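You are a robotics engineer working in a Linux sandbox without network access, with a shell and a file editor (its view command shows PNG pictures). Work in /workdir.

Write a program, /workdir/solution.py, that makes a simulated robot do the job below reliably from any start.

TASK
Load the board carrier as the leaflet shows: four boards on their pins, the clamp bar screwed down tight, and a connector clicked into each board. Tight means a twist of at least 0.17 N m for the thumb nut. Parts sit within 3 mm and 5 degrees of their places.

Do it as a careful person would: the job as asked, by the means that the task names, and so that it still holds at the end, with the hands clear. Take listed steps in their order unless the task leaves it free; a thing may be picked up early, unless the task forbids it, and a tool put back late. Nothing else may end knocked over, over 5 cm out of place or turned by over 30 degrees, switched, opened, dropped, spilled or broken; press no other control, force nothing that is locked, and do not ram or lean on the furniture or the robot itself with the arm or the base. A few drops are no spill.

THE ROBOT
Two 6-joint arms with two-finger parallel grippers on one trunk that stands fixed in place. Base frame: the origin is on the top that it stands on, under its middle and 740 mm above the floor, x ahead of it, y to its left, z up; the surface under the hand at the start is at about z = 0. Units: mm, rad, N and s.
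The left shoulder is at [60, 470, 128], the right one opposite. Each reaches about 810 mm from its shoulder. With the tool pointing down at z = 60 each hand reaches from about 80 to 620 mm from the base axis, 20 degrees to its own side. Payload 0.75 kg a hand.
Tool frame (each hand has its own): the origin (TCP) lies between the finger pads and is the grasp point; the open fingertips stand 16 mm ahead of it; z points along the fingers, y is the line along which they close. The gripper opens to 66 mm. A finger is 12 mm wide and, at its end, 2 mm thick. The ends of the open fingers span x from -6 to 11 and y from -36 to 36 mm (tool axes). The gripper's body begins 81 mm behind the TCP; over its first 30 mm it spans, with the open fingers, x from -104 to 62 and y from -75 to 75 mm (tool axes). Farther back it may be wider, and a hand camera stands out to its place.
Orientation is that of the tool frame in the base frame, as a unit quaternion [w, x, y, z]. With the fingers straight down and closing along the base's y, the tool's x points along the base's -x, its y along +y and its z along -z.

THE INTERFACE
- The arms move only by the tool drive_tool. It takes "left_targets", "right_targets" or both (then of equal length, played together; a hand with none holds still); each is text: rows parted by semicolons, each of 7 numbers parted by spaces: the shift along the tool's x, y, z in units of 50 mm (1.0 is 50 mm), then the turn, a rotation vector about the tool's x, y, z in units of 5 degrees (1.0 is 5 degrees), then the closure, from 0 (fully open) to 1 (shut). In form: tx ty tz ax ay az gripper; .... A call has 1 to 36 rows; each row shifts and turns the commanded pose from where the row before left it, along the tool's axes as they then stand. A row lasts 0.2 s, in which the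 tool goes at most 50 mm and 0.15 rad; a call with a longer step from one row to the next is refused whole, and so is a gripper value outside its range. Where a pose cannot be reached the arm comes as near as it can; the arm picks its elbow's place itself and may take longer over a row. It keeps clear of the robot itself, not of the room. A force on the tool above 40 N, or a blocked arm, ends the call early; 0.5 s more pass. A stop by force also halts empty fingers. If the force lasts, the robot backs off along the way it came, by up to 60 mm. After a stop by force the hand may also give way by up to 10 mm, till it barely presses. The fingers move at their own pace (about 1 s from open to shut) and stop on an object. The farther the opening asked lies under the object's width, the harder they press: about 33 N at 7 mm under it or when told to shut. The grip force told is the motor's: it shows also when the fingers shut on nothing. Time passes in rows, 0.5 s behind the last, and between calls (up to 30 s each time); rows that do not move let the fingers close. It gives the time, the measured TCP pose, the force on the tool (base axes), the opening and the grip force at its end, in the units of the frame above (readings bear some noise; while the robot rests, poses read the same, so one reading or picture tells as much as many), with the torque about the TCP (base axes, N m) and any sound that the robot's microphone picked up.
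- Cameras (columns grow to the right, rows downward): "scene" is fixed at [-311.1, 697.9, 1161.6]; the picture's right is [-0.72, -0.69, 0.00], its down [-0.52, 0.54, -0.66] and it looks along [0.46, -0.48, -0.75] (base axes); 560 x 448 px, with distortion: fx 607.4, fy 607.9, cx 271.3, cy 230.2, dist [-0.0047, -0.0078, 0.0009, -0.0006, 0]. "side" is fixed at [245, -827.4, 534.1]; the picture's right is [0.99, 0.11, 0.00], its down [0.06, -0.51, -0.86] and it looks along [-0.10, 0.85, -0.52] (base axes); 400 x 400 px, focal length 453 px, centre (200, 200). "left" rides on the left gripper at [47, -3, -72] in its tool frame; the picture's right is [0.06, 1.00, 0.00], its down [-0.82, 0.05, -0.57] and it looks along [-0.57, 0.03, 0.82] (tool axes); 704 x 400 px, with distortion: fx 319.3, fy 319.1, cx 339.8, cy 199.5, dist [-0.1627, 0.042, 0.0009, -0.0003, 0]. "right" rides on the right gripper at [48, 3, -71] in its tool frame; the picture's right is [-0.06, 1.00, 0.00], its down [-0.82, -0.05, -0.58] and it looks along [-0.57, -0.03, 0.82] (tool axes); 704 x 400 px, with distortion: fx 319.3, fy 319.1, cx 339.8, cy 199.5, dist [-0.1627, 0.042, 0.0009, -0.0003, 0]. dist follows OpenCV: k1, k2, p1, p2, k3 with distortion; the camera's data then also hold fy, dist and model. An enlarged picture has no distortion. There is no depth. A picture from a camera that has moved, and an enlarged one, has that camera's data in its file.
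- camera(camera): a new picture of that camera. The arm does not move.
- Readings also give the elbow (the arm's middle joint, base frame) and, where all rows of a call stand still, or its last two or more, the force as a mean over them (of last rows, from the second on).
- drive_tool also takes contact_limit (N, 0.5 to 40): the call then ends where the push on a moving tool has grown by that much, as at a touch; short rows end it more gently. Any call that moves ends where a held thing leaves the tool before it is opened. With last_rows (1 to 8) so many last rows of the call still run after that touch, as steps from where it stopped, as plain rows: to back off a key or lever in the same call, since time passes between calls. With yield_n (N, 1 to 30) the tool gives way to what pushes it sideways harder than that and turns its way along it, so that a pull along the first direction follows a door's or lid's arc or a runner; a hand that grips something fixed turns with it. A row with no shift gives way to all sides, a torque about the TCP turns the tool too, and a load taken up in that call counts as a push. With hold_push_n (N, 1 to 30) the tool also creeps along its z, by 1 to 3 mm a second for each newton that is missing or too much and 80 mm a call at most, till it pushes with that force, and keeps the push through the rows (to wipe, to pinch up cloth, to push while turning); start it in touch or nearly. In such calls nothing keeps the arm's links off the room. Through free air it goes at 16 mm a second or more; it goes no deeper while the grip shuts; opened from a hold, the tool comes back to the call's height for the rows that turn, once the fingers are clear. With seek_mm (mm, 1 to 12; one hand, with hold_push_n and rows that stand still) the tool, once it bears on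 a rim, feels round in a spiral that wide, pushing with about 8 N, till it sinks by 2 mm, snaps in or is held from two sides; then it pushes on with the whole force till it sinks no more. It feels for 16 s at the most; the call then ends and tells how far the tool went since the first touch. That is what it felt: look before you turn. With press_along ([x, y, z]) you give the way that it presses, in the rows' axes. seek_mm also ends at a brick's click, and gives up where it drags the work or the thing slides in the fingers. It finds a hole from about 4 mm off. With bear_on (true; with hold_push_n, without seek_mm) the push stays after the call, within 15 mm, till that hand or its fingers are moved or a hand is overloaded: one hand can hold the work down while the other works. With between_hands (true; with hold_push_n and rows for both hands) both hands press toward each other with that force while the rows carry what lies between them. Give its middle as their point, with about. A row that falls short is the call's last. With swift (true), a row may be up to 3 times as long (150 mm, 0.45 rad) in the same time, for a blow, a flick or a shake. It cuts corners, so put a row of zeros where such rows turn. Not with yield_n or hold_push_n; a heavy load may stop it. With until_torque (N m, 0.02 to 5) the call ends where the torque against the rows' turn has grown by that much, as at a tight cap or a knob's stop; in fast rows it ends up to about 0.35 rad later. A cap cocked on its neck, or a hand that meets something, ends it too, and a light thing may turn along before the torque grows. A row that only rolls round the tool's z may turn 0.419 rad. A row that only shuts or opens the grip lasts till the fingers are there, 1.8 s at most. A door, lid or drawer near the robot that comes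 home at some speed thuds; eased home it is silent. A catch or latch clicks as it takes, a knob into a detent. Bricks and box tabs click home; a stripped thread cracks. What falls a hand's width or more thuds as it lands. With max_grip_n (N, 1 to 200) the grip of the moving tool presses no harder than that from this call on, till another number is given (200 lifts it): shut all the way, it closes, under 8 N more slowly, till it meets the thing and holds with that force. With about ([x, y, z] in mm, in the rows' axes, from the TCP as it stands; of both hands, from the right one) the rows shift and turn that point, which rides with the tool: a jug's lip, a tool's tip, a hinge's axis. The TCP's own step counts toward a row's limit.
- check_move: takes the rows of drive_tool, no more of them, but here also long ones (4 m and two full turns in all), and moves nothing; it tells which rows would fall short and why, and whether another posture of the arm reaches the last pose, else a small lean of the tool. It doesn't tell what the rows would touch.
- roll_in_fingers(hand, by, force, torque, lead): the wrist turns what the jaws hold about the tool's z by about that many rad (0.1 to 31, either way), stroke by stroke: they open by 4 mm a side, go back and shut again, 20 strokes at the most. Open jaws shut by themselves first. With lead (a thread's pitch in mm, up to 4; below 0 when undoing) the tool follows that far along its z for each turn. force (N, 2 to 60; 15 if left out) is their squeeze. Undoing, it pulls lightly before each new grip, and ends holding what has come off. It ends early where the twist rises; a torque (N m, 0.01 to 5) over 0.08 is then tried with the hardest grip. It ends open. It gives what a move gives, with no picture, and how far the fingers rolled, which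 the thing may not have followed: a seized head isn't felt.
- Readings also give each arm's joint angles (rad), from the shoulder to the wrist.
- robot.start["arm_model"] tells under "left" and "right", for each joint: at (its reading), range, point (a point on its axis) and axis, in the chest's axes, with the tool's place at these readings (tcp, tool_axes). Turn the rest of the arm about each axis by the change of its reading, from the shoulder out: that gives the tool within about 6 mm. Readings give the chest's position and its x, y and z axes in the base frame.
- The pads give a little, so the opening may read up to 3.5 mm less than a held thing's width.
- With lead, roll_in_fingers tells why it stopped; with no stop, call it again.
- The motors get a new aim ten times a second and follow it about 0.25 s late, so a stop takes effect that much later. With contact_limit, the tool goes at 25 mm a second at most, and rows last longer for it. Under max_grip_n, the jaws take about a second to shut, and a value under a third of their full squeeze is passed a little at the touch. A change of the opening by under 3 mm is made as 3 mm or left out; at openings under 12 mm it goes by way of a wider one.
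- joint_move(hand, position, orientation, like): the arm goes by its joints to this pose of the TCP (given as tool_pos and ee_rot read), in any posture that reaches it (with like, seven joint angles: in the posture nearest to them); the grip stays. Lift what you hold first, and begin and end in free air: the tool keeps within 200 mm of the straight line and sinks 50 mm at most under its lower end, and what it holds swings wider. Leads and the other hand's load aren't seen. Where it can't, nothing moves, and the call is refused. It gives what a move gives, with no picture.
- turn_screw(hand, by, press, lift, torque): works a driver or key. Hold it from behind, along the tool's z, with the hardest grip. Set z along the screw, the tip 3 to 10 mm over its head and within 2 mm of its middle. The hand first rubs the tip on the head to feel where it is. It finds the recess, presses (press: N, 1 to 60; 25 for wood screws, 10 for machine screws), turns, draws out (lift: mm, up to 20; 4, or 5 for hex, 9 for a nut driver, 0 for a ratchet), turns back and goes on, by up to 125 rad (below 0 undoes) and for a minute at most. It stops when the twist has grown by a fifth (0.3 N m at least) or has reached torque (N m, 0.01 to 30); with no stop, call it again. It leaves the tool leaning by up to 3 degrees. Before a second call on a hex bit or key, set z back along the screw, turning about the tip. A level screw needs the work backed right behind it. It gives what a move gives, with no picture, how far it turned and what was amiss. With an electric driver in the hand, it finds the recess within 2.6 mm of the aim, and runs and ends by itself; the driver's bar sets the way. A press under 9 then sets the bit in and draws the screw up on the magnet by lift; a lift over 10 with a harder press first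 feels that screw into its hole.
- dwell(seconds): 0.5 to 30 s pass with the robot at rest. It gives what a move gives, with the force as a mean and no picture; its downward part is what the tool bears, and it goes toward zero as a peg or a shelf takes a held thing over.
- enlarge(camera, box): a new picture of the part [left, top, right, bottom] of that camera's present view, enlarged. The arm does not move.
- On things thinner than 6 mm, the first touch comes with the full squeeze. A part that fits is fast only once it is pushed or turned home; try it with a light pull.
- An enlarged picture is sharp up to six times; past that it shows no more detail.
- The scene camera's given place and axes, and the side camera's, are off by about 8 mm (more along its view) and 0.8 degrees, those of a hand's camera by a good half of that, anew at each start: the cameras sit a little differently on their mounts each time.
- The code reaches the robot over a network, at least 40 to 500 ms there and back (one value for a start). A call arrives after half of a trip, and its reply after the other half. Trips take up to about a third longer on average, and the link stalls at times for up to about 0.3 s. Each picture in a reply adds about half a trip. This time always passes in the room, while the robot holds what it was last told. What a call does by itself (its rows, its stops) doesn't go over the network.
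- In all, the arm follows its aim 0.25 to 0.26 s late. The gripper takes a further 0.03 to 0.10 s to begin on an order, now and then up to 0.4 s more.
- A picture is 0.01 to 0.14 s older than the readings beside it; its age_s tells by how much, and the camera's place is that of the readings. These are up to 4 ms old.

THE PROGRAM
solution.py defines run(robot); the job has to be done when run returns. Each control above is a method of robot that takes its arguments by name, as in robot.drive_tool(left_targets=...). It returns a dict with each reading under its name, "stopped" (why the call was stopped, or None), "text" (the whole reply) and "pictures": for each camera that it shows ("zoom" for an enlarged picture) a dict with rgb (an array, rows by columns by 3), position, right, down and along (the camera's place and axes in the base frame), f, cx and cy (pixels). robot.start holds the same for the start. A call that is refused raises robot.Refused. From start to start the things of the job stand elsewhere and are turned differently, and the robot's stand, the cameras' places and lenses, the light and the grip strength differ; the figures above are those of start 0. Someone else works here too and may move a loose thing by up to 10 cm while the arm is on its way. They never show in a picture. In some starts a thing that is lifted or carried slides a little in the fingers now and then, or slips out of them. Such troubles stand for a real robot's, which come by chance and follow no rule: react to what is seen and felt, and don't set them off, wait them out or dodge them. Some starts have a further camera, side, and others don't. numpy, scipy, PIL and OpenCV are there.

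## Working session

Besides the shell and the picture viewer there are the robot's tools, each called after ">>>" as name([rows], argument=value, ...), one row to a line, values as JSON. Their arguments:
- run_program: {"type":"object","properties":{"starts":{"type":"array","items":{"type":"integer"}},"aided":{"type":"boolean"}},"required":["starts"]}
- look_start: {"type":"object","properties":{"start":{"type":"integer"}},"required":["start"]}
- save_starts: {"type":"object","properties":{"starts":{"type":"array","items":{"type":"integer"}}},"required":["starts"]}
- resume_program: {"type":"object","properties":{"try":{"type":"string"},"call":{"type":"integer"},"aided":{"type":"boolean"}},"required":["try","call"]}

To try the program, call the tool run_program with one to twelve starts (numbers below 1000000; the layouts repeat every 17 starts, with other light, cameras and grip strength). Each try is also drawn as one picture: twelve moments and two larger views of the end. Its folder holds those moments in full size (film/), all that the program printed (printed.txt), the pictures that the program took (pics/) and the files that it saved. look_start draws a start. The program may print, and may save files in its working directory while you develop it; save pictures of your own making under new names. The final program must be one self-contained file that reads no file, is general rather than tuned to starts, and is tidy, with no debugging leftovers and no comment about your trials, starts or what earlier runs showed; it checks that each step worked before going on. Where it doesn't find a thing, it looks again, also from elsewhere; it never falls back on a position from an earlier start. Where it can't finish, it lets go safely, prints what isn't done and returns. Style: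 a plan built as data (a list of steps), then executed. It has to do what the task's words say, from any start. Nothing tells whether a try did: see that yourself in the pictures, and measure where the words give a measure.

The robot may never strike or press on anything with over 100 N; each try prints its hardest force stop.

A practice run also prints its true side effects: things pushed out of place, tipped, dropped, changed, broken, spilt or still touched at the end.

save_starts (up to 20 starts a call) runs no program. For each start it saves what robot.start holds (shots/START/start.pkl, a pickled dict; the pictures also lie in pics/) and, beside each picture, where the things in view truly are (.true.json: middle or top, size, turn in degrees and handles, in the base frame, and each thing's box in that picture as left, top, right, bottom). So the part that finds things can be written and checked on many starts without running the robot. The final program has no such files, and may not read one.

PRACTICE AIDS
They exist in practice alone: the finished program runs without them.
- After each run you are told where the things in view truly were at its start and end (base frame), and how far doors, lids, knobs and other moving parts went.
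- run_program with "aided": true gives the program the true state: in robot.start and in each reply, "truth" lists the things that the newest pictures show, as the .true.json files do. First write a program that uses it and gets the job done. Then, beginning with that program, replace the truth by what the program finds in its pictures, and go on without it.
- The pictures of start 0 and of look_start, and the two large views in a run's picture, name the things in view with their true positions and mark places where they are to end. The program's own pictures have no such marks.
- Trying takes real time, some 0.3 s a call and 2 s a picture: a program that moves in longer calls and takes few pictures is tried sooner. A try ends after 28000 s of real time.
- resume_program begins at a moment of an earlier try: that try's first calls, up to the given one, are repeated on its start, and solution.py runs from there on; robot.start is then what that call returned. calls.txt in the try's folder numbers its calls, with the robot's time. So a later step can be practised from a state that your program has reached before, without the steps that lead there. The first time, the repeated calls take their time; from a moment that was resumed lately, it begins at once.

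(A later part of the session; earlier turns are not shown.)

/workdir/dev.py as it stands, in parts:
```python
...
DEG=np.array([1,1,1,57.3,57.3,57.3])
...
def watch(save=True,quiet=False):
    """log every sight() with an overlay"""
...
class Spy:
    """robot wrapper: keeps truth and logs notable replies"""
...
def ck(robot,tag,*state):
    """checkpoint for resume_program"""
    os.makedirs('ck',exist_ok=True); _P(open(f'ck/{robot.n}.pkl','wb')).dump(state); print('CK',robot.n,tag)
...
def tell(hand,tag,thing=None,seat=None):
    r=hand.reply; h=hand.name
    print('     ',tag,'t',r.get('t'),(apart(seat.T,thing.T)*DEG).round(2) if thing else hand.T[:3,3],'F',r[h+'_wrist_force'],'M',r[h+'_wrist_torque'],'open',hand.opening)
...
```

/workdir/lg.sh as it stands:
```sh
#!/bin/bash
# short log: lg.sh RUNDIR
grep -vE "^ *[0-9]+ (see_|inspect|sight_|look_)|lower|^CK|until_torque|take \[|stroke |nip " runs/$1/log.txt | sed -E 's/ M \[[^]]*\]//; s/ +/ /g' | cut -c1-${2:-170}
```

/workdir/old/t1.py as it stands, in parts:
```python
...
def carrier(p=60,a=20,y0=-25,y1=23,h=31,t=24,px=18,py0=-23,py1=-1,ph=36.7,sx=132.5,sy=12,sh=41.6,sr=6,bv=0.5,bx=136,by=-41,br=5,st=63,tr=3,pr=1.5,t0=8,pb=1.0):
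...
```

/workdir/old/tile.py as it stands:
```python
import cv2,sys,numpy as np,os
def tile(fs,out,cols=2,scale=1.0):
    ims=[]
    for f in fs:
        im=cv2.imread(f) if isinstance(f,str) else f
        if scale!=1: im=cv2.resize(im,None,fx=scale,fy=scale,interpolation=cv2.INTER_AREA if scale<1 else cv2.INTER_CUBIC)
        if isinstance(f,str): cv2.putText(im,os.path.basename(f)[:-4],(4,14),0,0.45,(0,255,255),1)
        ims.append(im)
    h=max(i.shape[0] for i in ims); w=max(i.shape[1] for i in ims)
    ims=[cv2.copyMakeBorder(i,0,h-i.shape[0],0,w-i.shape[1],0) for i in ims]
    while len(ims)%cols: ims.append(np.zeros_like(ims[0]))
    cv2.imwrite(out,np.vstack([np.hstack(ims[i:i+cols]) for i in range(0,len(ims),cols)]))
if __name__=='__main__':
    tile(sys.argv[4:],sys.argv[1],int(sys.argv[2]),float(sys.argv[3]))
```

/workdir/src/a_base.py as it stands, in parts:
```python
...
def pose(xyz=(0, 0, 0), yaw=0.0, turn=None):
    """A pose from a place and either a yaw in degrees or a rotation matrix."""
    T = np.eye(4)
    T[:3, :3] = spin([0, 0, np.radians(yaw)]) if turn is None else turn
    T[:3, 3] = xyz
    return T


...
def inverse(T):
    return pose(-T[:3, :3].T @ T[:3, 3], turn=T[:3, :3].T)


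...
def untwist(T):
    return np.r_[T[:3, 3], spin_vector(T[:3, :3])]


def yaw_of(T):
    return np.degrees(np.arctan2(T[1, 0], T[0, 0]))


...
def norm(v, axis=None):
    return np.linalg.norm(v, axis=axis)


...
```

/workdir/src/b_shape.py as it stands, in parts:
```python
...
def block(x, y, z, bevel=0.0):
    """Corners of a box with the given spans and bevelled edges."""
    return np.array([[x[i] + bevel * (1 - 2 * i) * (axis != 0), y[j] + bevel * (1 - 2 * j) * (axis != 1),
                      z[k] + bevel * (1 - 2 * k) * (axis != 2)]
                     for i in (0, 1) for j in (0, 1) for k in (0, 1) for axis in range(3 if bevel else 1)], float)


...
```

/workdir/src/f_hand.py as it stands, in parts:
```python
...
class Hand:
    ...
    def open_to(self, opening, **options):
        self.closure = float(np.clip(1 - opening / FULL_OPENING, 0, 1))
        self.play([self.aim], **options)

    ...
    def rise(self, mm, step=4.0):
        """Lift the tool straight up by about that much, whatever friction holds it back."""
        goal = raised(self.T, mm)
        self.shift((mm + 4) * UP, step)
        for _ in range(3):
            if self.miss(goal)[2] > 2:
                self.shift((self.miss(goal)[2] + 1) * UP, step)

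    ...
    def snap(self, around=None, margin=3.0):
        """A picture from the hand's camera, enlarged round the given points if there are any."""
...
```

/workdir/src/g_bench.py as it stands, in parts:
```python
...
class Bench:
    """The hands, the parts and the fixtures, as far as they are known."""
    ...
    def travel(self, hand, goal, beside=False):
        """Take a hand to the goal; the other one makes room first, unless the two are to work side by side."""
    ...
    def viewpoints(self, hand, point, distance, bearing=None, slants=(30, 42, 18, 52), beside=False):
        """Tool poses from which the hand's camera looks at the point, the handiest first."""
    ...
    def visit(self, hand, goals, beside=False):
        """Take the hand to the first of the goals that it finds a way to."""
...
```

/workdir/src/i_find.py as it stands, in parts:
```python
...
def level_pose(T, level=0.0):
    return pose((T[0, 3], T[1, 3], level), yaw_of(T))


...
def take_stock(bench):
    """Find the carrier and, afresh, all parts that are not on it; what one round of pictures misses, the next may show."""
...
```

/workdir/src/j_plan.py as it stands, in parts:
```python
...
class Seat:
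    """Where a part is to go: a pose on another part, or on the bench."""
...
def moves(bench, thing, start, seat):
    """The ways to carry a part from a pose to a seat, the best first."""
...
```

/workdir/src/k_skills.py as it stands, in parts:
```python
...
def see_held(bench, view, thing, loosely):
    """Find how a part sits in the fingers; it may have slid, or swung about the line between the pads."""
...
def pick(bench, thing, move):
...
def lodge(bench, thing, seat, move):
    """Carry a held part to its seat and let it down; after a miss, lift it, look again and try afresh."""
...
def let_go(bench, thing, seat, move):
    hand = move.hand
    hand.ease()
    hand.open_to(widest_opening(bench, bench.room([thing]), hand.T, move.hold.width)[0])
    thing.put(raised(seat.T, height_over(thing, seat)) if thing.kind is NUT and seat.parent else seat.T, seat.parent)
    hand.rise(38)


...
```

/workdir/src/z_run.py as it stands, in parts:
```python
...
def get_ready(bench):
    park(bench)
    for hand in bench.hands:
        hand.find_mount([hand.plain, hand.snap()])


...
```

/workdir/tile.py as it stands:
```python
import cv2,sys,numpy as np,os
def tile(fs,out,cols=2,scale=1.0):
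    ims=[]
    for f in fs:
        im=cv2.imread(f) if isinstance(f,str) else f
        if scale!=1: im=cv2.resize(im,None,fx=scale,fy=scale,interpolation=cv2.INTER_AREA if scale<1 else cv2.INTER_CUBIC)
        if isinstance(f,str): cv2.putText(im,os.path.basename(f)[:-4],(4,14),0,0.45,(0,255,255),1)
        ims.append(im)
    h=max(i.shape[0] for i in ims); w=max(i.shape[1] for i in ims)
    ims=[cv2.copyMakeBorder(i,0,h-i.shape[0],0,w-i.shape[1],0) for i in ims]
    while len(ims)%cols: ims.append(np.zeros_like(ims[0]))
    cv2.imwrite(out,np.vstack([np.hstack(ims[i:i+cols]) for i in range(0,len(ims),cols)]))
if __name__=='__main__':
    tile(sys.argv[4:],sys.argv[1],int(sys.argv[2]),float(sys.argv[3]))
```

```bash
cd /workdir; for s in 18 36 37 38; do echo "#### $s"; grep -E "setback|TRACE|NOT DONE|WALL|missing" runs/029_start$s/log.txt | cut -c1-220; done
```

```text
#### 18
missing []
setback at 'thumb nut 2 on its stud': the nut is not seen where it should be
   TRACE seen:7 < see_resting:18 < pick:111 < install:230 < carry_out:65
missing []
WALL 1660.0305342674255
#### 36
missing []
setback at 'clamp bar on the studs': the bar is not seen where it should be
   TRACE seen:7 < see_held:31 < look_at_seat:65 < lodge:159 < install:232 < carry_out:65
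setback at 'clamp bar on the studs': the bar is not in the right hand
   TRACE check_grip:58 < look_at_seat:63 < lodge:152 < free_hand:41 < recover:53 < carry_out:63
missing []
setback at 'clamp bar on the studs': the right hand was stopped: stopped in row 6 (right hand): the force on the tool passed its limit at 43 N (the readings are from after the stop); the commanded pose is now the measure
   TRACE play:77 < shift:102 < glide:177 < pick:116 < install:230 < carry_out:65
missing []
setback at 'clamp bar on the studs': the bar is not in the right hand
   TRACE check_grip:58 < pick:119 < install:230 < carry_out:65
NOT DONE: clamp bar on the studs; thumb nut 1 on its stud; thumb nut 1 run down; thumb nut 2 on its stud; thumb nut 2 run down; thumb nut 2 tight; thumb nut 1 tight; connector clicked into board 4; connector clicked into
WALL 1013.9349365234375
#### 37
missing []
setback at 'connector clicked into board 3': no clear way for the right hand
   TRACE route:110 < travel:118 < pick:107 < install:230 < plug_in:17 < carry_out:65
missing []
setback at 'connector clicked into board 3': no clear way for the right hand
   TRACE route:110 < travel:118 < lodge:151 < install:232 < plug_in:17 < carry_out:65
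setback at 'connector clicked into board 3': no clear way for the right hand
   TRACE route:110 < travel:118 < lodge:151 < free_hand:41 < recover:53 < carry_out:63
setback at 'connector clicked into board 3': no clear way for the right hand
   TRACE route:110 < travel:118 < lodge:151 < free_hand:41 < recover:53 < carry_out:63
NOT DONE: connector clicked into board 3; connector clicked into board 4; hands clear
WALL 1711.5547823905945
#### 38
missing []
setback at 'board 3 on its pins': the left hand was stopped: stopped in row 8 (left hand): the held thing left the tool; the commanded pose is now the measured one
   TRACE play:77 < shift:102 < rise:148 < pick:123 < install:230 < carry_out:65
missing []
setback at 'board 2 on its pins': the left hand was stopped: stopped in row 7 (left hand): the held thing left the tool; the commanded pose is now the measured one
   TRACE play:77 < shift:102 < rise:148 < pick:123 < install:230 < carry_out:65
missing []
setback at 'clamp bar on the studs': the left hand was stopped: stopped in row 7 (left hand): the held thing left the tool; the commanded pose is now the measured one
   TRACE play:77 < travel:119 < lodge:151 < install:232 < carry_out:65
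missing []
setback at 'clamp bar on the studs': the bar does not sit in its place
   TRACE check_seated:214 < install:238 < carry_out:65
missing []
setback at 'clamp bar on the studs': the bar is not seen where it should be
   TRACE seen:7 < see_resting:18 < pick:111 < install:230 < carry_out:65
missing []
setback at 'clamp bar on the studs': the bar is not seen where it should be
   TRACE seen:7 < see_resting:18 < pick:111 < install:230 < carry_out:65
NOT DONE: clamp bar on the studs; thumb nut 1 on its stud; thumb nut 1 run down; thumb nut 2 on its stud; thumb nut 2 run down; thumb nut 2 tight; thumb nut 1 tight; connector clicked into board 4; connector clicked into
WALL 1438.825655221939
```

```bash
cd /workdir; grep -vE "lower|until_torque|take \[|stroke |nip " runs/029_start36/log.txt | sed -E 's/ M \[[^]]*\]//; s/ +/ /g' | awk '/== bar/{f=1} f' | head -75 | cut -c1-200
```

```text
== bar right 16 -12 0.7 True 243
 75 see_resti r bar f=0.96 L=307 at [423.8 -22.8 13.5] yaw 89.7 tilt 0.0 d [-0.3 -1.9 1.5 0. 0. -0.2] 0.2s
 76 see_resti r bar f=0.95 L=293 at [423.9 -22.9 13.5] yaw 89.7 tilt 0.0 d [ 0.1 -0.1 0. 0. -0. 0. ] 0.1s
 77 see_held r bar f=0.83 L=275 at [335.4 -5.5 81.8] yaw 91.6 tilt 2.4 d [-0.1 -0.5 -0.1 0.8 -0.3 -0.2] 0.1s
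 78 see_resti r carri f=0.64 L=1021 at [326.8 -5.4 0.6] yaw -88.2 tilt 0.3 d [ 1.6 -1.3 0.6 0.2 0.2 0.1] 0.2s
 79 see_held r bar f=0.91 L=262 at [339.9 -5.4 75.6] yaw 91.5 tilt 1.3 d [-0. -0.2 0.2 -0.1 -0. 0. ] 0.1s
 80 see_resti r carri f=0.62 L=918 at [326.8 -5.5 0.6] yaw -88.1 tilt 0.2 d [ 0.1 -0.1 0.6 0.2 0.2 0.1] 0.2s
 81 see_resti l carri f=0.55 L=3246 at [326.6 -3.6 1.7] yaw -88.4 tilt 0.5 d [-0.2 1.8 1.7 -0.1 -0.5 -0.3] 0.6s
 82 look_acro l bar f=0.87 L=272 at [338.2 -1.4 76.7] yaw 91.6 tilt 0.9 d [-0.6 1.9 -0.1 -0.2 0.7 0.3] 0.1s
 lookout shift 1.89
 lined t 550.9 [-0.29 -0.67 22.46 0.13 0.23 -0.04] F [-3.0, -3.0, -1.6] open 15.1
 83 see_held r bar f=0.91 L=277 at [340.4 -4.3 62.3] yaw 92.0 tilt 0.1 d [ 0. -1.2 -0. -0.9 -0. 0.1] 0.1s
 84 see_resti r carri f=0.64 L=894 at [327.4 -5.9 1.5] yaw -88.2 tilt 0.2 d [ 0.5 -0.4 1.5 -0. -0.2 -0.1] 0.3s
 looked t 556.0 [ 1.17 1.21 18.32 -0.01 0.11 0.13] F [1.6, 0.0, 11.7] open 15.1
 85 see_held r bar f=0.83 L=264 at [336.4 -6.6 84.1] yaw 91.5 tilt 5.6 d [ 0. -0.9 -0.6 -3.8 -0.1 -0.7] 0.1s
 86 see_resti r carri f=0.62 L=1025 at [326.7 -5.3 0.6] yaw -88.2 tilt 0.3 d [-0.7 0.6 0.6 0.2 0.2 -0.1] 0.4s
 87 see_held r bar f=0.88 L=266 at [339.1 -6. 71.8] yaw 91.5 tilt 1.0 d [-0. -0.1 0.2 -0. -0. 0.1] 0.1s
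 88 see_resti r carri f=0.63 L=901 at [326.8 -5.9 0.4] yaw -88.3 tilt 0.3 d [ 0.1 -0.6 0.4 0.2 0.2 -0. ] 0.3s
 89 see_resti l carri f=0.55 L=3192 at [327.2 -3.7 3.5] yaw -88.4 tilt 0.7 d [ 0.4 2.2 3.5 -0.1 -0.7 -0.1] 0.6s
 90 look_acro l bar f=0.88 L=275 at [337.8 -1.5 74.6] yaw 91.7 tilt 0.9 d [-0.6 1.9 -0.4 -0. 0.6 0.3] 0.1s
 lookout shift 1.88
 lined t 592.1 [-0.36 0.3 24.09 0.36 0.07 0.16] F [-4.2, -4.8, -1.9] open 15.1
 91 see_held r bar f=0.91 L=233 at [340. -5.5 52.6] yaw 92.1 tilt 4.3 d [ 0. -1.2 -0.4 -5.9 -0.2 0.6] 0.1s
 92 see_resti r carri f=0.59 L=877 at [327. -6.5 1.2] yaw -88.4 tilt 0.0 d [ 0.2 -0.6 1.2 0. -0. -0.1] 0.2s
 looked t 601.2 [ 1. 0.74 8.84 -4.28 -0.61 0.48] F [1.6, 0.6, 10.7] open 15.1
 93 see_held r bar f=0.48 L=266 at [330.4 -2.6 83.4] yaw 91.4 tilt 2.2 d [-0. 0.1 -0.5 5.3 -0.1 -0.2] 0.1s
 94 see_resti r carri f=0.57 L=849 at [326. -7.4 1.5] yaw -87.7 tilt 0.3 d [-1. -0.8 1.5 -0.1 -0.3 0.7] 0.3s
 95 see_held r bar f=0.25 L=248 at [336.9 -5.5 80.1] yaw 94.0 tilt 3.1 d [0.6 0. 0.9 0.5 0.5 0.5] 0.1s
setback at 'clamp bar on the studs': the bar is not seen where it should be
 TRACE seen:7 < see_held:31 < look_at_seat:65 < lodge:159 < install:232 < carry_out:65
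 TRUTH [('d carrier', [322.0, -5.0, 31.0], -88.0, [0.0, 63.0]), ('sor board', [320.0, 25.0, 37.0], -88.0, [32.0, 43.0]), ('sor board', [325.0, -95.0, 37.0], -88.0, [32.0, 43.0]), ('sor board', [318.0,
setback at 'clamp bar on the studs': the bar is not in the right hand
 TRACE check_grip:58 < look_at_seat:63 < lodge:152 < free_hand:41 < recover:53 < carry_out:63
 TRUTH [('d carrier', [326.0, -31.0, 31.0], -91.0, [0.0, 63.0]), ('sor board', [327.0, -1.0, 37.0], -91.0, [32.0, 43.0]), ('sor board', [325.0, -121.0, 37.0], -91.0, [32.0, 43.0]), ('sor board', [328.
 96 sight_car r carri f=0.61 L=6197 at [330. -32.1 0.4] yaw -91.2 tilt 0.4 d [ 4. -24.7 0.4 -0.3 0.3 4.6] 0.7s
 97 sight_car r carri f=0.42 L=6214 at [330.4 -32.1 -0.2] yaw 88.8 tilt 0.4 d [ 4.4 -24.8 -0.2 -0.4 0.1 4.5] 0.7s
 98 inspect r bar f=0.60 L=917 at [ 534.3 -615.6 11.6] yaw -0.1 tilt 0.2 d [ 6.3 0.4 -0.4 -0.1 -0.1 3.9] 0.2s
 99 inspect r nut f=0.76 L=135 at [ 479.8 -301. 0.6] yaw 1.5 tilt 0.1 d [-0.2 1. 0.6 -0. 0.1 1.5] 0.1s
100 inspect r conne f=0.17 L=323 at [ 481.5 -299.8 1.3] yaw -52.8 tilt 0.2 d [ 1.5 2.2 1.3 -0.2 0.1 -52.8] 0.3s
101 inspect r nut f=0.23 L=136 at [ 358.9 -292.5 -1. ] yaw 0.1 tilt 0.1 d [-3.1 -2.5 -1. -0. 0. 0.1] 0.1s
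102 inspect r conne f=0.64 L=321 at [ 360.4 -292.6 0.6] yaw -84.3 tilt 0.3 d [ -1.6 -2.6 0.6 0.3 0.2 -84.3] 0.3s
103 inspect r nut f=0.81 L=135 at [484.3 -64.1 0.8] yaw 0.1 tilt 0.2 d [-1.7 -4.1 0.8 -0.1 0.2 0.1] 0.0s
104 inspect r conne f=0.21 L=309 at [487. -61.9 -0.5] yaw 120.3 tilt 0.0 d [ 1. -1.9 -0.5 0. 0. 120.3] 0.2s
105 inspect r nut f=0.23 L=137 at [141. -65. -1.2] yaw 0.7 tilt 0.1 d [-1. -7. -1.2 -0.1 0. 0.7] 0.0s
106 inspect r conne f=0.66 L=320 at [140.1 -62.6 0.1] yaw 16.0 tilt 0.1 d [-1.9 -4.6 0.1 -0. -0.1 16. ] 0.4s
107 inspect l nut f=0.22 L=136 at [415.7 629.1 -0.2] yaw 44.9 tilt 0.3 d [-3.3 0.6 -0.2 -0.1 -0.2 -0.1] 0.1s
108 inspect l conne f=0.59 L=321 at [415.5 629.3 0. ] yaw -83.6 tilt 0.6 d [ -3.5 0.7 0. 0.2 0.7 -128.6] 0.5s
109 inspect r nut f=0.24 L=138 at [ 189.9 -109.5 0.7] yaw 0.5 tilt 0.1 d [-2.1 -1.5 0.7 0.1 0. 0.5] 0.1s
110 inspect r conne f=0.66 L=308 at [ 189.9 -109.4 0.2] yaw 135.4 tilt 0.3 d [ -2.1 -1.4 0.2 0.3 -0.2 135.4] 0.3s
111 inspect r nut f=0.20 L=135 at [ 411.2 -215.9 -0.2] yaw 45.4 tilt 0.0 d [-3.6 -0.2 -0.2 -0. -0. 0.4] 0.0s
112 inspect r conne f=0.61 L=308 at [ 410.3 -217.1 1. ] yaw 149.0 tilt 0.3 d [ -4.4 -1.4 1. -0.2 -0.3 104. ] 0.2s
missing []
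CK 402 clamp bar on the studs
== bar right 16 0 0.0 True 402
113 see_resti r bar f=0.88 L=551 at [ 548.7 -629.1 -4.6] yaw -0.3 tilt 0.9 d [ 14.4 -13.5 -16.6 -0.9 0. -0.2] 0.1s
114 see_resti r bar f=0.78 L=329 at [ 549.6 -629.6 -8.5] yaw -0.3 tilt 0.1 d [ 0.9 -0.5 -3.9 0. -0.1 0.1] 0.2s
 [417] drive_tool {} stopped=stopped in row 6 (right hand): the force on the tool passed its limit at 43 N (the readings are from after the stop); the commanded pose is now the measured one {'t': 793.
setback at 'clamp bar on the studs': the right hand was stopped: stopped in row 6 (right hand): the force on the tool passed its limit at 43 N (the readings are from after the stop); the commanded pos
 TRACE play:77 < shift:102 < glide:177 < pick:116 < install:230 < carry_out:65
 TRUTH [('d carrier', [326.0, -31.0, 31.0], -91.0, [0.0, 63.0]), ('sor board', [327.0, -1.0, 37.0], -91.0, [32.0, 43.0]), ('sor board', [325.0, -121.0, 37.0], -91.0, [32.0, 43.0]), ('sor board', [328.
115 sight_car r carri f=0.64 L=6293 at [330.6 -31.2 0.6] yaw -91.2 tilt 0.2 d [ 0.6 0.9 0.6 -0.2 0. 8. ] 0.5s
116 sight_car r carri f=0.49 L=6164 at [330.2 -31.1 1.4] yaw 88.9 tilt 0.3 d [ 0.2 1. 1.4 -0. 0.3 8. ] 0.5s
117 inspect r bar f=0.59 L=861 at [ 534.7 -614.1 12.5] yaw -0.2 tilt 0.4 d [ 4.7 -0.1 0.5 0.4 -0. 3.8] 0.2s
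118 inspect r nut f=0.75 L=136 at [ 480.1 -300.9 0.8] yaw 0.8 tilt 0.1 d [0.1 1.1 0.8 0. 0.1 0.8] 0.0s
119 inspect r conne f=0.17 L=323 at [ 481.7 -299.9 1. ] yaw -54.0 tilt 0.1 d [ 1.7 2.1 1. -0.1 -0. -54. ] 0.3s
120 inspect r nut f=0.25 L=137 at [140.5 -63.4 -0.2] yaw 0.2 tilt 0.1 d [ 0.5 -5.4 -0.2 -0.1 -0. 0.2] 0.0s
121 inspect r conne f=0.68 L=321 at [140.2 -62.8 0.2] yaw 15.9 tilt 0.2 d [ 0.2 -4.8 0.2 -0.1 -0.1 15.9] 0.3s
122 inspect r nut f=0.80 L=135 at [484.5 -64.3 1. ] yaw 0.9 tilt 0.2 d [-1.5 -4.3 1. -0.1 0.2 0.9] 0.1s
123 inspect r conne f=0.18 L=322 at [485.5 -63.4 0.2] yaw -29.2 tilt 0.1 d [ -0.5 -3.4 0.2 -0. 0.1 -29.2] 0.5s
124 inspect r nut f=0.21 L=136 at [ 357.6 -293.1 0.3] yaw 45.0 tilt 0.2 d [-4.8 -2.5 0.3 -0.2 -0.1 -0. ] 0.0s
125 inspect r conne f=0.65 L=321 at [ 360.6 -292.5 0.6] yaw -84.3 tilt 0.3 d [ -1.9 -1.8 0.6 0.2 0.4 -129.3] 0.2s
126 inspect l nut f=0.28 L=138 at [413.5 628.5 -0.1] yaw 44.6 tilt 0.0 d [-4.1 1.3 -0.1 -0. -0. -0.4] 0.1s
127 inspect l conne f=0.59 L=321 at [415.6 629. -0.2] yaw -83.8 tilt 0.6 d [ -2. 1.8 -0.2 0.2 0.8 -128.8] 0.3s
128 inspect r nut f=0.25 L=137 at [ 188.1 -112.6 0.3] yaw 44.9 tilt 0.1 d [-3.2 -4.4 0.3 -0.1 -0. -0.1] 0.1s
129 inspect r conne f=0.67 L=308 at [ 190.2 -109.8 0.2] yaw 135.3 tilt 0.2 d [-1.2 -1.5 0.2 0.2 -0.1 90.3] 0.4s
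```

```bash
cd /workdir; ./lg.sh 029_start18 | awk '/== bar/{f=1} f' | cut -c1-150
```

```text
== bar right 16 0 0.4 True 234
 lookout shift 0.0
 lined t 527.5 [ 0.36 0.76 30.74 0.21 -0.22 0.07] F [-1.9, -3.0, -1.4] open 15.3
 looked t 541.6 [ 0.43 -1.52 1.14 -0.1 -0.87 -0.19] F [-1.9, -4.6, 14.5] open 15.3
 seated t 549.4 [ 0.44 -2.29 1.89 0.14 -0.23 -0.17] F [1.1, 1.9, -2.1] open 32.3
done: clamp bar on the studs
== nut left 24 0 0.0 True 290
 lined t 610.1 [-0.32 0.28 13.98 -0.18 -0.53 -0.27] F [0.6, -1.1, 1.4] open 21.6
 looked t 615.4 [ 0.69 0.05 5.23 0.59 -0.41 -0.23] F [0.8, -0.6, 9.5] open 21.6
 seated t 623.9 [ 0.37 0.27 4.33 -0.21 0.62 -0.1 ] F [-0.2, 0.2, -3.1] open 39.8
done: thumb nut 1 on its stud
 nut at 53.5 t 698.1 [324.52 129.23 110.87] F [-0.2, 0.1, -3.1] open 39.6
done: thumb nut 1 run down
== nut right 24 0 0.0 True 363
setback at 'thumb nut 2 on its stud': the nut is not seen where it should be
 TRACE seen:7 < see_resting:18 < pick:111 < install:230 < carry_out:65
 TRUTH [('d carrier', [302.0, -3.0, 31.0], -93.0, [0.0, 63.0]), ('sor board', [306.0, 87.0, 37.0], -93.0, [32.0, 43.0]), ('sor board', [300.0, -32.0, 
missing []
== nut right 24 0 0.0 True 410
 lined t 845.2 [-0.37 -0.22 11.89 0.06 -0.45 0.02] F [0.0, -0.5, 0.4] open 21.6
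 looked t 849.5 [ 0.49 -0.37 4.73 0.59 0.3 -0. ] F [-0.5, 0.4, 13.0] open 21.8
 seated t 857.2 [ 0.43 -0.35 4.68 0.67 0.7 0.02] F [1.3, 0.7, -3.0] open 39.8
done: thumb nut 2 on its stud
 nut at 53.2 t 933.9 [ 307.73 -137.87 113.56] F [0.9, 0.1, -2.8] open 40.1
done: thumb nut 2 run down
 nut at 51.3 twist [0. 0.25] t 1015.6 [ 303.67 -138.4 107.78] F [0.3, 0.8, -3.0] open 40.0
done: thumb nut 2 tight
 nut at 52.2 twist [0. 0.13 0.19 0.25] t 1135.8 [324.01 133.12 107.65] F [1.0, 0.1, -2.8] open 39.8
done: thumb nut 1 tight
== connector right 24 0 0.9 True 592
 lined t 1193.7 [-0.21 -0.28 6.72 0.06 -0.05 -0.39] F [0.2, 0.6, 2.1] open 23.0
 looked t 1196.9 [ 0.64 0.24 1.54 -0.08 -0.69 -0.74] F [-1.1, -0.9, 10.8] open 23.0
 [624] drive_tool {'hold_push_n': 20} stopped=None {'t': 1198.8, 'heard': 'snap'}
 press 20 t 1198.8 [284.37 -94.07 53.77] F [-3.7, -5.1, 20.2] open 23.0
 seated t 1205.3 [ 0.14 0.03 -0.14 0.18 0.91 -0.18] F [0.4, 0.8, -2.9] open 33.8
done: connector clicked into board 4
== connector right 24 0 0.5 True 629
 lined t 1257.7 [ 0.1 -1.43 12.83 -1.16 0.76 0.01] F [-1.1, -3.0, -1.2] open 23.0
 looked t 1268.9 [-0.19 0.31 0.93 -0.05 0.61 0.21] F [0.8, 2.2, 8.8] open 23.0
 [669] drive_tool {'hold_push_n': 20} stopped=None {'t': 1271.0, 'heard': 'snap'}
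 press 20 t 1271.0 [288.9 -33.86 57.61] F [-2.4, -4.2, 17.9] open 23.0
 seated t 1279.7 [-0.09 0.01 -0.22 0.13 0.23 -0.02] F [0.0, 1.0, -2.1] open 40.0
done: connector clicked into board 3
== connector right 24 0 0.6 True 675
 lined t 1323.6 [ 0.11 0.44 5.86 -0.61 0.65 0.35] F [1.9, 3.3, 1.8] open 23.0
 looked t 1327.9 [ 0.39 0.33 1.38 -0.46 0.08 0.32] F [1.1, 1.4, 9.3] open 23.0
 [705] drive_tool {'hold_push_n': 20} stopped=None {'t': 1329.8}
 press 20 t 1329.8 [292.36 27.22 54.93] F [-2.3, -4.4, 19.2] open 23.0
 [706] drive_tool {'hold_push_n': 25} stopped=None {'t': 1331.1, 'heard': 'snap'}
 press 25 t 1331.1 [292.38 26.93 52.64] F [-4.1, -10.0, 22.7] open 23.0
 seated t 1340.9 [-0.26 0.09 0.64 0.57 0.34 0.17] F [-2.5, -6.3, -2.4] open 40.0
done: connector clicked into board 2
== connector right 12 0 0.2 False 714
 lined t 1380.1 [ 0.13 0.11 2.18 -0.36 -0.02 -0.37] F [-0.5, 0.2, 1.6] open 10.9
 seated t 1389.5 [ 0.19 0.75 -0.05 -0.04 -0.38 -0.24] F [0.0, 0.6, -3.0] open 27.9
== connector left 24 0 1.0 True 744
 lined t 1449.5 [-0.12 -0.04 5.08 -0.48 -0.5 0.22] F [2.2, -2.3, 0.9] open 23.0
 [776] drive_tool {'hold_push_n': 6, 'seek_mm': 3} stopped=None {'t': 1472.2, 'the left tool went since the first touch': [0.8, 1.8, -1.0]}
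 sought t 1472.2 [ 1.11 0.72 0.93 -1.5 -0.31 -1.89] F [-1.1, -7.9, 5.5] open 23.0
 looked t 1472.2 [ 1.3 -0.07 0.82 0.14 2.02 -1.85] F [-1.1, -7.9, 5.5] open 23.0
 [778] drive_tool {'hold_push_n': 20} stopped=None {'t': 1474.0, 'heard': 'snap'}
 press 20 t 1474.0 [295.89 88.73 54.17] F [-4.7, -0.8, 21.9] open 23.0
 seated t 1481.5 [-0.09 0.1 0.48 -0.22 -0.07 -0.4 ] F [0.5, -0.8, -4.2] open 33.8
done: connector clicked into board 1
done: hands clear
WALL 1660.0305342674255
```

```bash
cd /workdir; grep -vE "lower|until_torque|take \[|stroke |nip |inspect .* (nut|conne)|sight_car" runs/029_start38/log.txt | sed -E 's/ M \[[^]]*\]//; s/ +/ /g' | awk '/^==/{f=1} f' | cut -c1-420 | sed -E "s/'sor board'/B/g; s/\.0([],)])/\1/g" | awk '/TRUTH/{print;next}{print substr($0,1,130)}' | head -120
```

```text
== board left 54 0 1.9 True 76
 37 see_resti l board f=0.72 L=851 at [248. 285. 11.4] yaw -81.1 tilt 0.2 d [-0.6 -0.4 -0.6 -0.2 -0.1 -0.1] 0.1s
 38 see_resti l board f=0.75 L=836 at [247.9 284.8 11.6] yaw -81.1 tilt 0.3 d [-0. -0.1 0.3 -0.2 -0.3 -0. ] 0.2s
 39 see_held l board f=0.62 L=790 at [247.3 -71.4 53.1] yaw -97.3 tilt 0.9 d [-0. 0.3 0.1 -0.1 -0.2 0. ] 0.2s
 40 see_resti l carri f=0.70 L=676 at [256.2 13.2 -1.1] yaw -97.6 tilt 0.3 d [-1.2 -0.2 -1.1 -0.2 -0.2 -0.1] 0.1s
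 41 see_held l board f=0.61 L=789 at [244.1 -75.5 61.3] yaw -97.5 tilt 0.7 d [ 0. -0. -0. -0.2 -0.1 0. ] 0.1s
 42 see_resti l carri f=0.61 L=758 at [256.2 13.1 -1.2] yaw -97.5 tilt 0.3 d [ 0. -0.1 -1.2 -0.2 -0.2 0. ] 0.1s
 lined t 266.9 [-0.08 -0.35 7.87 1. 0.25 0.05] F [-0.2, -0.9, 1] open 52.8
 43 see_held l board f=0.62 L=795 at [244.3 -76.1 31.7] yaw -97.5 tilt 0.4 d [ 0. 0.1 0.3 -1.1 0.1 0. ] 0.2s
 44 see_resti l carri f=0.60 L=559 at [255.6 13.7 0. ] yaw -97.5 tilt 0.2 d [-0.6 0.6 0. 0.2 -0. 0. ] 0.2s
 looked t 273.7 [ 0.4 -0.43 -0.07 -0.61 -0.01 0.03] F [1.9, -5.7, 9.2] open 52.8
 45 see_resti l carri f=0.68 L=1531 at [256. 13.8 -1.2] yaw -97.4 tilt 0.2 d [ 0.3 0.2 -1.2 -0.1 0.1 0.1] 0.3s
 46 see_resti l board f=0.70 L=850 at [244.5 -75.4 31.4] yaw -97.3 tilt 0.2 d [ 0. -0. 0.3 -0.2 -0.1 0.1] 0.1s
 seated t 280.7 [ 0.03 -0. 0.3 -0.05 -0.19 0.07] F [-0.7, 2.7, -0.5] open 59.8
done: board 4 on its pins
CK 113 board 3 on its pins
== board left 44 0 0.3 True 113
 47 see_resti l board f=0.77 L=817 at [329.9 303.3 11.1] yaw -75.1 tilt 0.2 d [-0.4 -0.3 -0.9 0.1 -0.1 0. ] 0.1s
 48 see_resti l board f=0.74 L=807 at [329.9 303.3 11.3] yaw -75.1 tilt 0.3 d [-0. -0. 0.2 0.2 -0.2 -0. ] 0.1s
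 [127] drive_tool {} stopped=stopped in row 8 (left hand): the held thing left the tool; the commanded pose is now the measured on
setback at 'board 3 on its pins': the left hand was stopped: stopped in row 8 (left hand): the held thing left the tool; the comma
 TRACE play:77 < shift:102 < rise:148 < pick:123 < install:230 < carry_out:65
 TRUTH [('d carrier', [249, 14, 31], -98, [0, 63]), (B, [228, 357, 17], -76, [12, 23]), (B, [238, -76, 37], -98, [32, 43]), (B, [310, 374, 17], -79, [12, 23]), (B, [321, 305, 17], -75, [12, 23]), ('clamp bar', [365, 2, 17], -88, [12, 22]), ('connector', [112, -175, 19], 25, [0, 38]), ('connector
 51 inspect l board f=0.54 L=901 at [314.8 376.5 11.5] yaw -78.9 tilt 0.3 d [ -3.2 0.5 -0.5 0.3 0.1 -78.9] 0.3s
 52 inspect l board f=0.54 L=885 at [325.7 306.9 11.4] yaw -74.8 tilt 0.2 d [ -4.3 0.9 -0.6 0.2 0.1 -74.8] 0.5s
 53 inspect l board f=0.70 L=922 at [234.2 357.9 11.3] yaw -76.0 tilt 0.3 d [ -5.8 -0.1 -0.7 0.2 -0.3 -76. ] 0.3s
 54 inspect r bar f=0.91 L=943 at [371.8 2.7 11.6] yaw 92.1 tilt 0.3 d [ 0.5 2.8 -0.4 -0. -0.3 3.1] 0.2s
missing []
CK 183 board 3 on its pins
== board left 44 0 0.3 True 183
 71 see_resti l board f=0.73 L=816 at [325.7 306.7 11.1] yaw -74.9 tilt 0.2 d [-0.1 -0.1 -0.9 0.1 -0.2 -0.1] 0.2s
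 72 see_resti l board f=0.76 L=807 at [325.3 306.7 11.3] yaw -74.9 tilt 0.2 d [-0.4 -0. 0.2 0.2 -0.1 -0. ] 0.1s
 73 see_held l board f=0.66 L=738 at [255.2 -14. 58. ] yaw -97.8 tilt 1.0 d [ 0. 0.6 -0.1 0.1 0.4 -0.4] 0.2s
 74 see_resti l carri f=0.60 L=1303 at [256.2 14. -0.5] yaw -97.5 tilt 0.1 d [-1.2 1. -0.5 -0.1 -0.1 -0.1] 0.3s
 75 see_held l board f=0.62 L=740 at [252.3 -15. 44. ] yaw -98.1 tilt 1.1 d [ 0. 0. 0.1 -0. -0.4 0. ] 0.2s
 76 see_resti l carri f=0.62 L=1249 at [255.9 14.1 -0.6] yaw -97.5 tilt 0.1 d [-0.3 0.1 -0.6 0. 0.1 0. ] 0.3s
 lined t 517.5 [-0.39 0.28 6.39 0.99 0.21 -0.51] F [-1.1, 1.1, 1.2] open 42.9
 77 see_held l board f=0.63 L=742 at [252.1 -16.2 31.6] yaw -97.9 tilt 0.4 d [ 0. 0. 0.3 -0.5 -0.6 0.1] 0.1s
 78 see_resti l carri f=0.56 L=1012 at [255.8 14. -0.6] yaw -97.5 tilt 0.2 d [-0.1 -0.1 -0.6 -0. 0.2 -0. ] 0.2s
 looked t 525.9 [ 0.14 -0.56 0.07 0.2 -0.57 -0.41] F [-0.7, 0.6, 11] open 42.9
 79 see_resti l carri f=0.57 L=2265 at [256.2 13.9 -0.9] yaw -97.6 tilt 0.5 d [ 0.4 -0.1 -0.9 -0.3 0.3 -0.1] 0.3s
 80 see_resti l board f=0.67 L=808 at [252.5 -15.5 31.4] yaw -97.5 tilt 0.3 d [ 0.1 0.1 0. -0.1 -0.3 0.1] 0.1s
 seated t 536.1 [ 0.14 0.06 0.01 0.25 -0.59 0.07] F [0.3, 0.2, -3.7] open 49.9
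done: board 3 on its pins
CK 218 board 2 on its pins
== board left 44 0 0.3 True 218
 81 see_resti l board f=0.73 L=816 at [232.2 358. 11.4] yaw -76.2 tilt 0.2 d [-2. 0.1 -0.6 0.1 -0.1 -0.2] 0.2s
 82 see_resti l board f=0.74 L=807 at [232.2 357.8 11.8] yaw -76.1 tilt 0.2 d [ 0. -0.1 0.4 0.2 -0.1 0. ] 0.1s
 [231] drive_tool {} stopped=stopped in row 7 (left hand): the held thing left the tool; the commanded pose is now the measured on
setback at 'board 2 on its pins': the left hand was stopped: stopped in row 7 (left hand): the held thing left the tool; the comma
 TRACE play:77 < shift:102 < rise:148 < pick:123 < install:230 < carry_out:65
 TRUTH [('d carrier', [249, 14, 31], -98, [0, 63]), (B, [224, 360, 17], -75, [12, 23]), (B, [238, -76, 37], -98, [32, 43]), (B, [310, 374, 17], -79, [12, 23]), (B, [246, -16, 37], -98, [32, 43]), ('clamp bar', [365, 2, 17], -88, [12, 22]), ('connector', [112, -175, 19], 25, [0, 38]), ('connector
 85 inspect l board f=0.53 L=902 at [313.9 376.3 11.9] yaw -79.0 tilt 0.3 d [ -4.1 -1.7 -0.1 0.3 0. -79. ] 0.4s
 86 inspect l board f=0.70 L=915 at [229.6 361.1 10.9] yaw -75.3 tilt 0.5 d [ -6.4 -0.9 -1.1 0.2 -0.5 -75.3] 0.4s
 87 inspect r bar f=0.90 L=942 at [372.5 1.6 11.9] yaw 92.1 tilt 0.4 d [ 1.2 1.7 -0.1 -0.1 -0.4 3.1] 0.2s
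missing []
CK 286 board 2 on its pins
== board left 44 0 0.3 True 286
104 see_resti l board f=0.73 L=817 at [228.7 361. 11.5] yaw -75.4 tilt 0.2 d [-0.8 -0.1 -0.5 0.1 -0.1 -0.2] 0.2s
105 see_resti l board f=0.71 L=808 at [228.6 361. 11.8] yaw -75.5 tilt 0.2 d [-0.1 0. 0.3 0.2 -0.1 -0. ] 0.1s
106 see_held l board f=0.65 L=736 at [260.5 44.8 58.2] yaw -97.9 tilt 0.7 d [-0.5 0.7 0. -0.2 0.3 -0.3] 0.1s
107 see_resti l carri f=0.60 L=1243 at [255.9 14.4 -0.9] yaw -97.5 tilt 0.2 d [-1.5 1.1 -0.9 0.1 -0.1 0. ] 0.2s
108 see_held l board f=0.64 L=739 at [260. 44.6 45.8] yaw -97.9 tilt 0.4 d [ 0. 0. 0.1 -0. -0.4 0. ] 0.2s
109 see_resti l carri f=0.67 L=1229 at [255.9 14.6 -0.8] yaw -97.6 tilt 0.1 d [ 0. 0.2 -0.8 0. -0.1 -0. ] 0.2s
 lined t 764.3 [ 0.02 0.42 7.9 0.29 0.28 -0.38] F [0.5, -0.4, 1.3] open 42.9
110 see_held l board f=0.64 L=740 at [259.8 44.1 31.6] yaw -98.0 tilt 0.4 d [-0. 0. 0.2 0. -0.5 0. ] 0.1s
111 see_resti l carri f=0.60 L=924 at [255.7 15. -0.8] yaw -97.6 tilt 0.0 d [-0.2 0.3 -0.8 -0. -0. -0.1] 0.2s
 looked t 771.3 [ 0.13 -0.57 0.28 0.2 -0.35 -0.35] F [-0.7, 0.1, 12.7] open 42.9
112 see_resti l carri f=0.56 L=2248 at [256.2 14.4 -1.5] yaw -97.4 tilt 0.5 d [ 0.5 -0.5 -1.5 0.4 -0.2 0.2] 0.3s
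113 see_resti l board f=0.68 L=813 at [259.6 43.8 31.4] yaw -97.4 tilt 0.3 d [-0.4 -0.1 0.6 -0. -0.3 -0. ] 0.1s
 seated t 781.0 [-0.36 -0.14 0.65 -0.46 -0.09 -0.01] F [0.5, 0, -2.9] open 49.9
done: board 2 on its pins
CK 318 board 1 on its pins
== board left 54 0 0.6 True 318
114 see_resti l board f=0.71 L=813 at [314. 375.4 11.3] yaw -79.2 tilt 0.2 d [ 0.1 -0.9 -0.7 -0.1 -0.1 -0.2] 0.2s
115 see_resti l board f=0.74 L=836 at [313.7 375.2 11.3] yaw -79.0 tilt 0.2 d [-0.3 -0.1 -0. -0.1 -0.2 0.1] 0.2s
116 see_held l board f=0.66 L=790 at [266.6 106.4 58.7] yaw -97.1 tilt 1.1 d [-0.8 -0.1 0.2 -0. -0.4 0.2] 0.1s
117 see_resti l carri f=0.58 L=906 at [254.8 13.8 0.1] yaw -97.7 tilt 0.5 d [-1.3 -0.6 0.1 -0.4 -0.3 -0.3] 0.3s
118 see_held l board f=0.64 L=789 at [266.2 102.4 45. ] yaw -97.8 tilt 0.4 d [-0. 0. 0.1 -0.1 -0.1 0.1] 0.1s
119 see_resti l carri f=0.56 L=980 at [254.6 14.2 -0.4] yaw -97.6 tilt 0.1 d [-0.3 0.4 -0.4 0.1 0. 0.1] 0.2s
 lined t 849.0 [-0.21 0.34 14.04 0.23 -0.2 -0.23] F [-2.3, 2, -1.6] open 52.8
120 see_held l board f=0.65 L=790 at [266.8 103.1 31.3] yaw -97.9 tilt 0.3 d [ 0. 0.1 0.2 0.2 0.5 -0.1] 0.3s
121 see_resti l carri f=0.44 L=950 at [254.6 14.7 -0.8] yaw -97.7 tilt 0.4 d [ 0.1 0.5 -0.8 0.3 -0.2 -0. ] 0.3s
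 looked t 865.5 [ 0.23 -0.6 -0.43 -0.58 -0. -0.24] F [-1.7, 0.8, 14.7] open 52.8
122 see_resti l carri f=0.63 L=1746 at [255.1 13.9 -0.4] yaw -97.7 tilt 0.5 d [ 0.5 -0.8 -0.4 -0.4 -0.3 -0. ] 0.4s
123 see_resti l board f=0.69 L=847 at [267. 103.3 31.5] yaw -97.7 tilt 0.2 d [-0. 0.1 0.3 -0.2 -0.1 -0. ] 0.1s
 seated t 874.4 [-0.03 0.09 0.26 0.17 0.22 -0.03] F [-0.2, -0.2, -2.3] open 59.8
done: board 1 on its pins
CK 365 clamp bar on the studs
== bar left 16 0 0.5 True 365
124 see_resti l bar f=0.95 L=332 at [371.4 3.7 12. ] yaw 92.0 tilt 0.0 d [-1.1 2.1 0. 0. 0. -0.1] 0.1s
125 see_resti l bar f=0.94 L=322 at [371.3 3.8 11.7] yaw 91.9 tilt 0.0 d [-0.1 0. -0.4 -0. -0. -0.1] 0.2s
 [381] drive_tool {} stopped=stopped in row 7 (left hand): the held thing left the tool; the commanded pose is now the measured on
setback at 'clamp bar on the studs': the left hand was stopped: stopped in row 7 (left hand): the held thing left the tool; the co
 TRACE play:77 < travel:119 < lodge:151 < install:232 < carry_out:65
 TRUTH [('d carrier', [249, 14, 31], -98, [0, 63]), (B, [253, 43, 37], -97, [32, 43]), (B, [238, -76, 37], -98, [32, 43]), (B, [261, 103, 37], -98, [32, 43]), (B, [246, -16, 37], -98, [32, 43]), ('clamp bar', [357, 20, 17], -89, [12, 22]), ('connector', [112, -175, 19], 25, [0, 38]), ('connector
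128 inspect l bar f=0.91 L=720 at [361.6 17.9 14.7] yaw 90.7 tilt 0.2 d [-2.4 1.9 2.7 0.1 0.1 4.7] 0.1s
missing []
CK 433 clamp bar on the studs
== bar left 16 0 0.1 True 433
145 see_resti l bar f=0.95 L=332 at [362.9 22.7 12.3] yaw 90.6 tilt 0.0 d [ 1.3 4.8 0.3 0. 0. -0. ] 0.1s
146 see_resti l bar f=0.95 L=324 at [362.7 22.5 11.7] yaw 90.7 tilt 0.0 d [-0.2 -0.2 -0.6 -0. -0. 0. ] 0.1s
147 see_held l bar f=0.80 L=304 at [269.3 14.5 84.1] yaw -97.3 tilt 2.5 d [-0.2 -0.7 -0.4 -0.1 0. 0.1] 0.1s
148 see_resti l carri f=0.57 L=985 at [255.5 13.4 -0.9] yaw -97.5 tilt 0.5 d [-1.8 0.1 -0.9 0.1 0.4 -0.1] 0.3s
149 see_held l bar f=0.81 L=304 at [267.9 11.7 73.4] yaw -97.2 tilt 0.8 d [-0. -0.1 0. 0. -0. 0.1] 0.1s
150 see_resti l carri f=0.59 L=936 at [256.1 13.4 -1.2] yaw -97.4 tilt 0.3 d [ 0.6 0. -1.2 -0.1 -0.3 0.1] 0.3s
151 see_resti r carri f=0.50 L=4220 at [255.9 14.1 2.4] yaw -97.4 tilt 0.5 d [-0.1 0.6 2.4 0.5 -0. -0. ] 0.6s
152 look_acro r bar f=0.90 L=277 at [267.3 9. 75.8] yaw -97.4 tilt 0.7 d [-0.9 -2.6 -1.2 -0.6 -0.1 -0.1] 0.1s
 lookout shift 2.67
 lined t 1130.2 [-0.28 -0.18 23.86 -0.55 0.07 0.14] F [1.8, -3.1, 0.5] open 15.4
153 see_held l bar f=0.91 L=288 at [266.9 13.3 41.9] yaw -97.5 tilt 0.6 d [ 0.3 1.9 -0.6 1.7 -0.3 0.1] 0.1s
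154 see_resti l carri f=0.56 L=960 at [255.8 14.1 -0.3] yaw -97.5 tilt 0.4 d [-0.3 0.7 -0.3 0.2 -0.3 -0.1] 0.3s
 looked t 1144.2 [-0.51 0.97 -0.39 -0.24 -0.33 0.05] F [-0.4, -2, 12.7] open 15.4
155 see_resti l carri f=0.57 L=1478 at [256. 13.6 -1.6] yaw -97.5 tilt 0.1 d [ 0.2 -0.5 -1.6 -0.1 -0.1 0.1] 0.8s
156 see_resti l bar f=0.94 L=329 at [267.9 16.2 43.7] yaw -97.5 tilt 0.1 d [ 0.1 4.1 2.8 0.1 -0. 0. ] 0.1s
 seated t 1152.9 [0.1 4.12 2.76 0.12 0.09 0.01] F [-0.2, -1.7, -3.8] open 26.2
setback at 'clamp bar on the studs': the bar does not sit in its place
 TRACE check_seated:214 < install:238 < carry_out:65
 TRUTH [('d carrier', [249, 14, 31], -98, [0, 63]), (B, [253, 43, 37], -98, [32, 43]), (B, [238, -76, 37], -98, [32, 43]), (B, [261, 103, 37], -98, [32, 43]), (B, [246, -16, 37], -98, [32, 43]), ('clamp bar', [261, 13, 47], -98, [43, 52]), ('connector', [112, -175, 19], 25, [0, 38]), ('connector
159 inspect r bar f=0.61 L=942 at [ 527.9 -563.4 11.6] yaw 0.3 tilt 0.2 d [-2.1 4.6 -0.4 0.1 0.2 4.3] 0.2s
```

View /workdir/runs/029_start38/film.png

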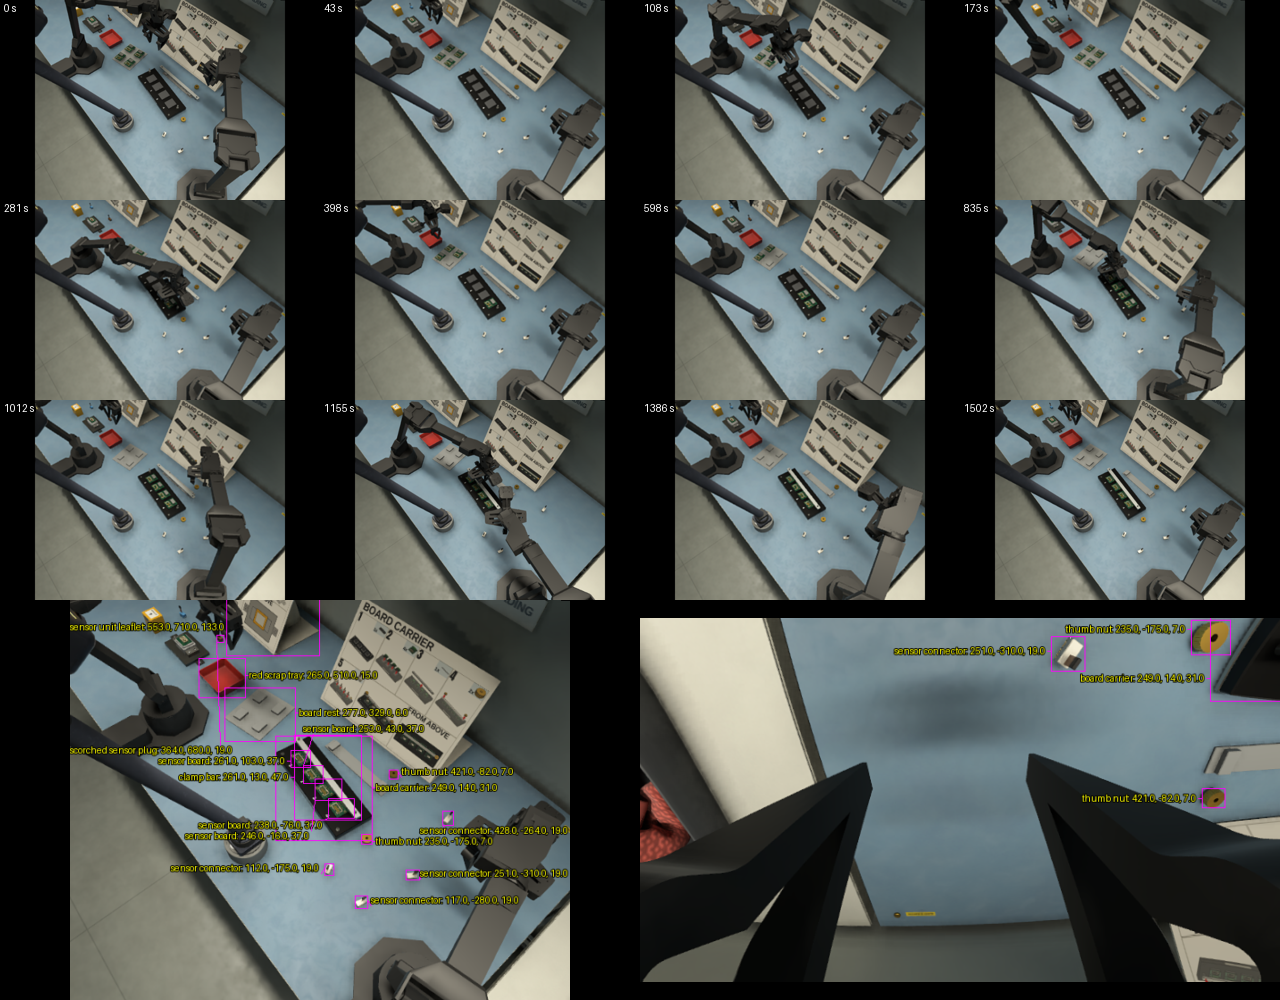

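```bash
cd /workdir; cat > x_slip.py <<'EOF'
from dev import *
def slip(robot):
    sys.stdout=open('log.txt','w',buffering=1); watch(quiet=True); robot=Spy(robot)
    b=Bench(robot); get_ready(b); take_stock(b)
    todo=[t for t in b.things if t.kind is CONNECTOR]+[t for t in b.things if t.kind is NUT]
    for th in todo*2:
        if th not in b.things: continue
        seat=Seat(None,level_pose(th.T)); ms=moves(b,th,th.T,seat)
        if not ms: print('no move',th.kind.name); continue
        m=ms[0]; h=m.hand; print('==',th.kind.name,th.T[:3,3],yaw_of(th.T),h.name,m.hold.width,m.hold.lean,robot.n)
        try:
            ck(robot,'pick',b,th)
            pick(b,th,m); tell(h,'picked')
            far=pose(np.r_[(b.carrier.T[:2,3]+[0,np.sign(h.linkage.base[1])*60]),110],turn=h.T[:3,:3])
            try: b.travel(h,far)
            except NoWay: print('noway')
            tell(h,'far'); before=th.local; see_held(b,h.snap(th.corners,8),th,True); print('   slid',(untwist(inverse(before)@th.local)*DEG).round(1))
            lodge(b,th,m.origin,m); let_go(b,th,m.origin,m)
        except Setback as e:
            print('setback',e); tell(h,'at'); print('   TEXT',h.reply['text'][-300:].replace('\n','|'))
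            p=h.T[:3,3].copy(); b.things.remove(th); v=h.snap(); cv2.imwrite(f'slip{robot.n}a.jpg',v.rgb[:,:,::-1]); h.open_to(66); h.rise(40)
            try:
                b.visit(h,b.viewpoints(h,np.r_[p[:2],10],230)); v=h.snap(np.r_[p[:2],0]+block((-60,60),(-60,60),(0,30))); cv2.imwrite(f'slip{robot.n}b.jpg',v.rgb[:,:,::-1])
            except Setback as e: print(e)
            print('   TRUTH',[t for t in robot.truth if norm(p[:2]-t['centre'][:2])<70 and th.kind.name in t['name']])
EOF
cat > solution.py <<'EOF'
import sys; sys.path.insert(0,'/workdir'); import x_slip
def run(robot): x_slip.slip(robot)
EOF
```

```text
(no output)
```

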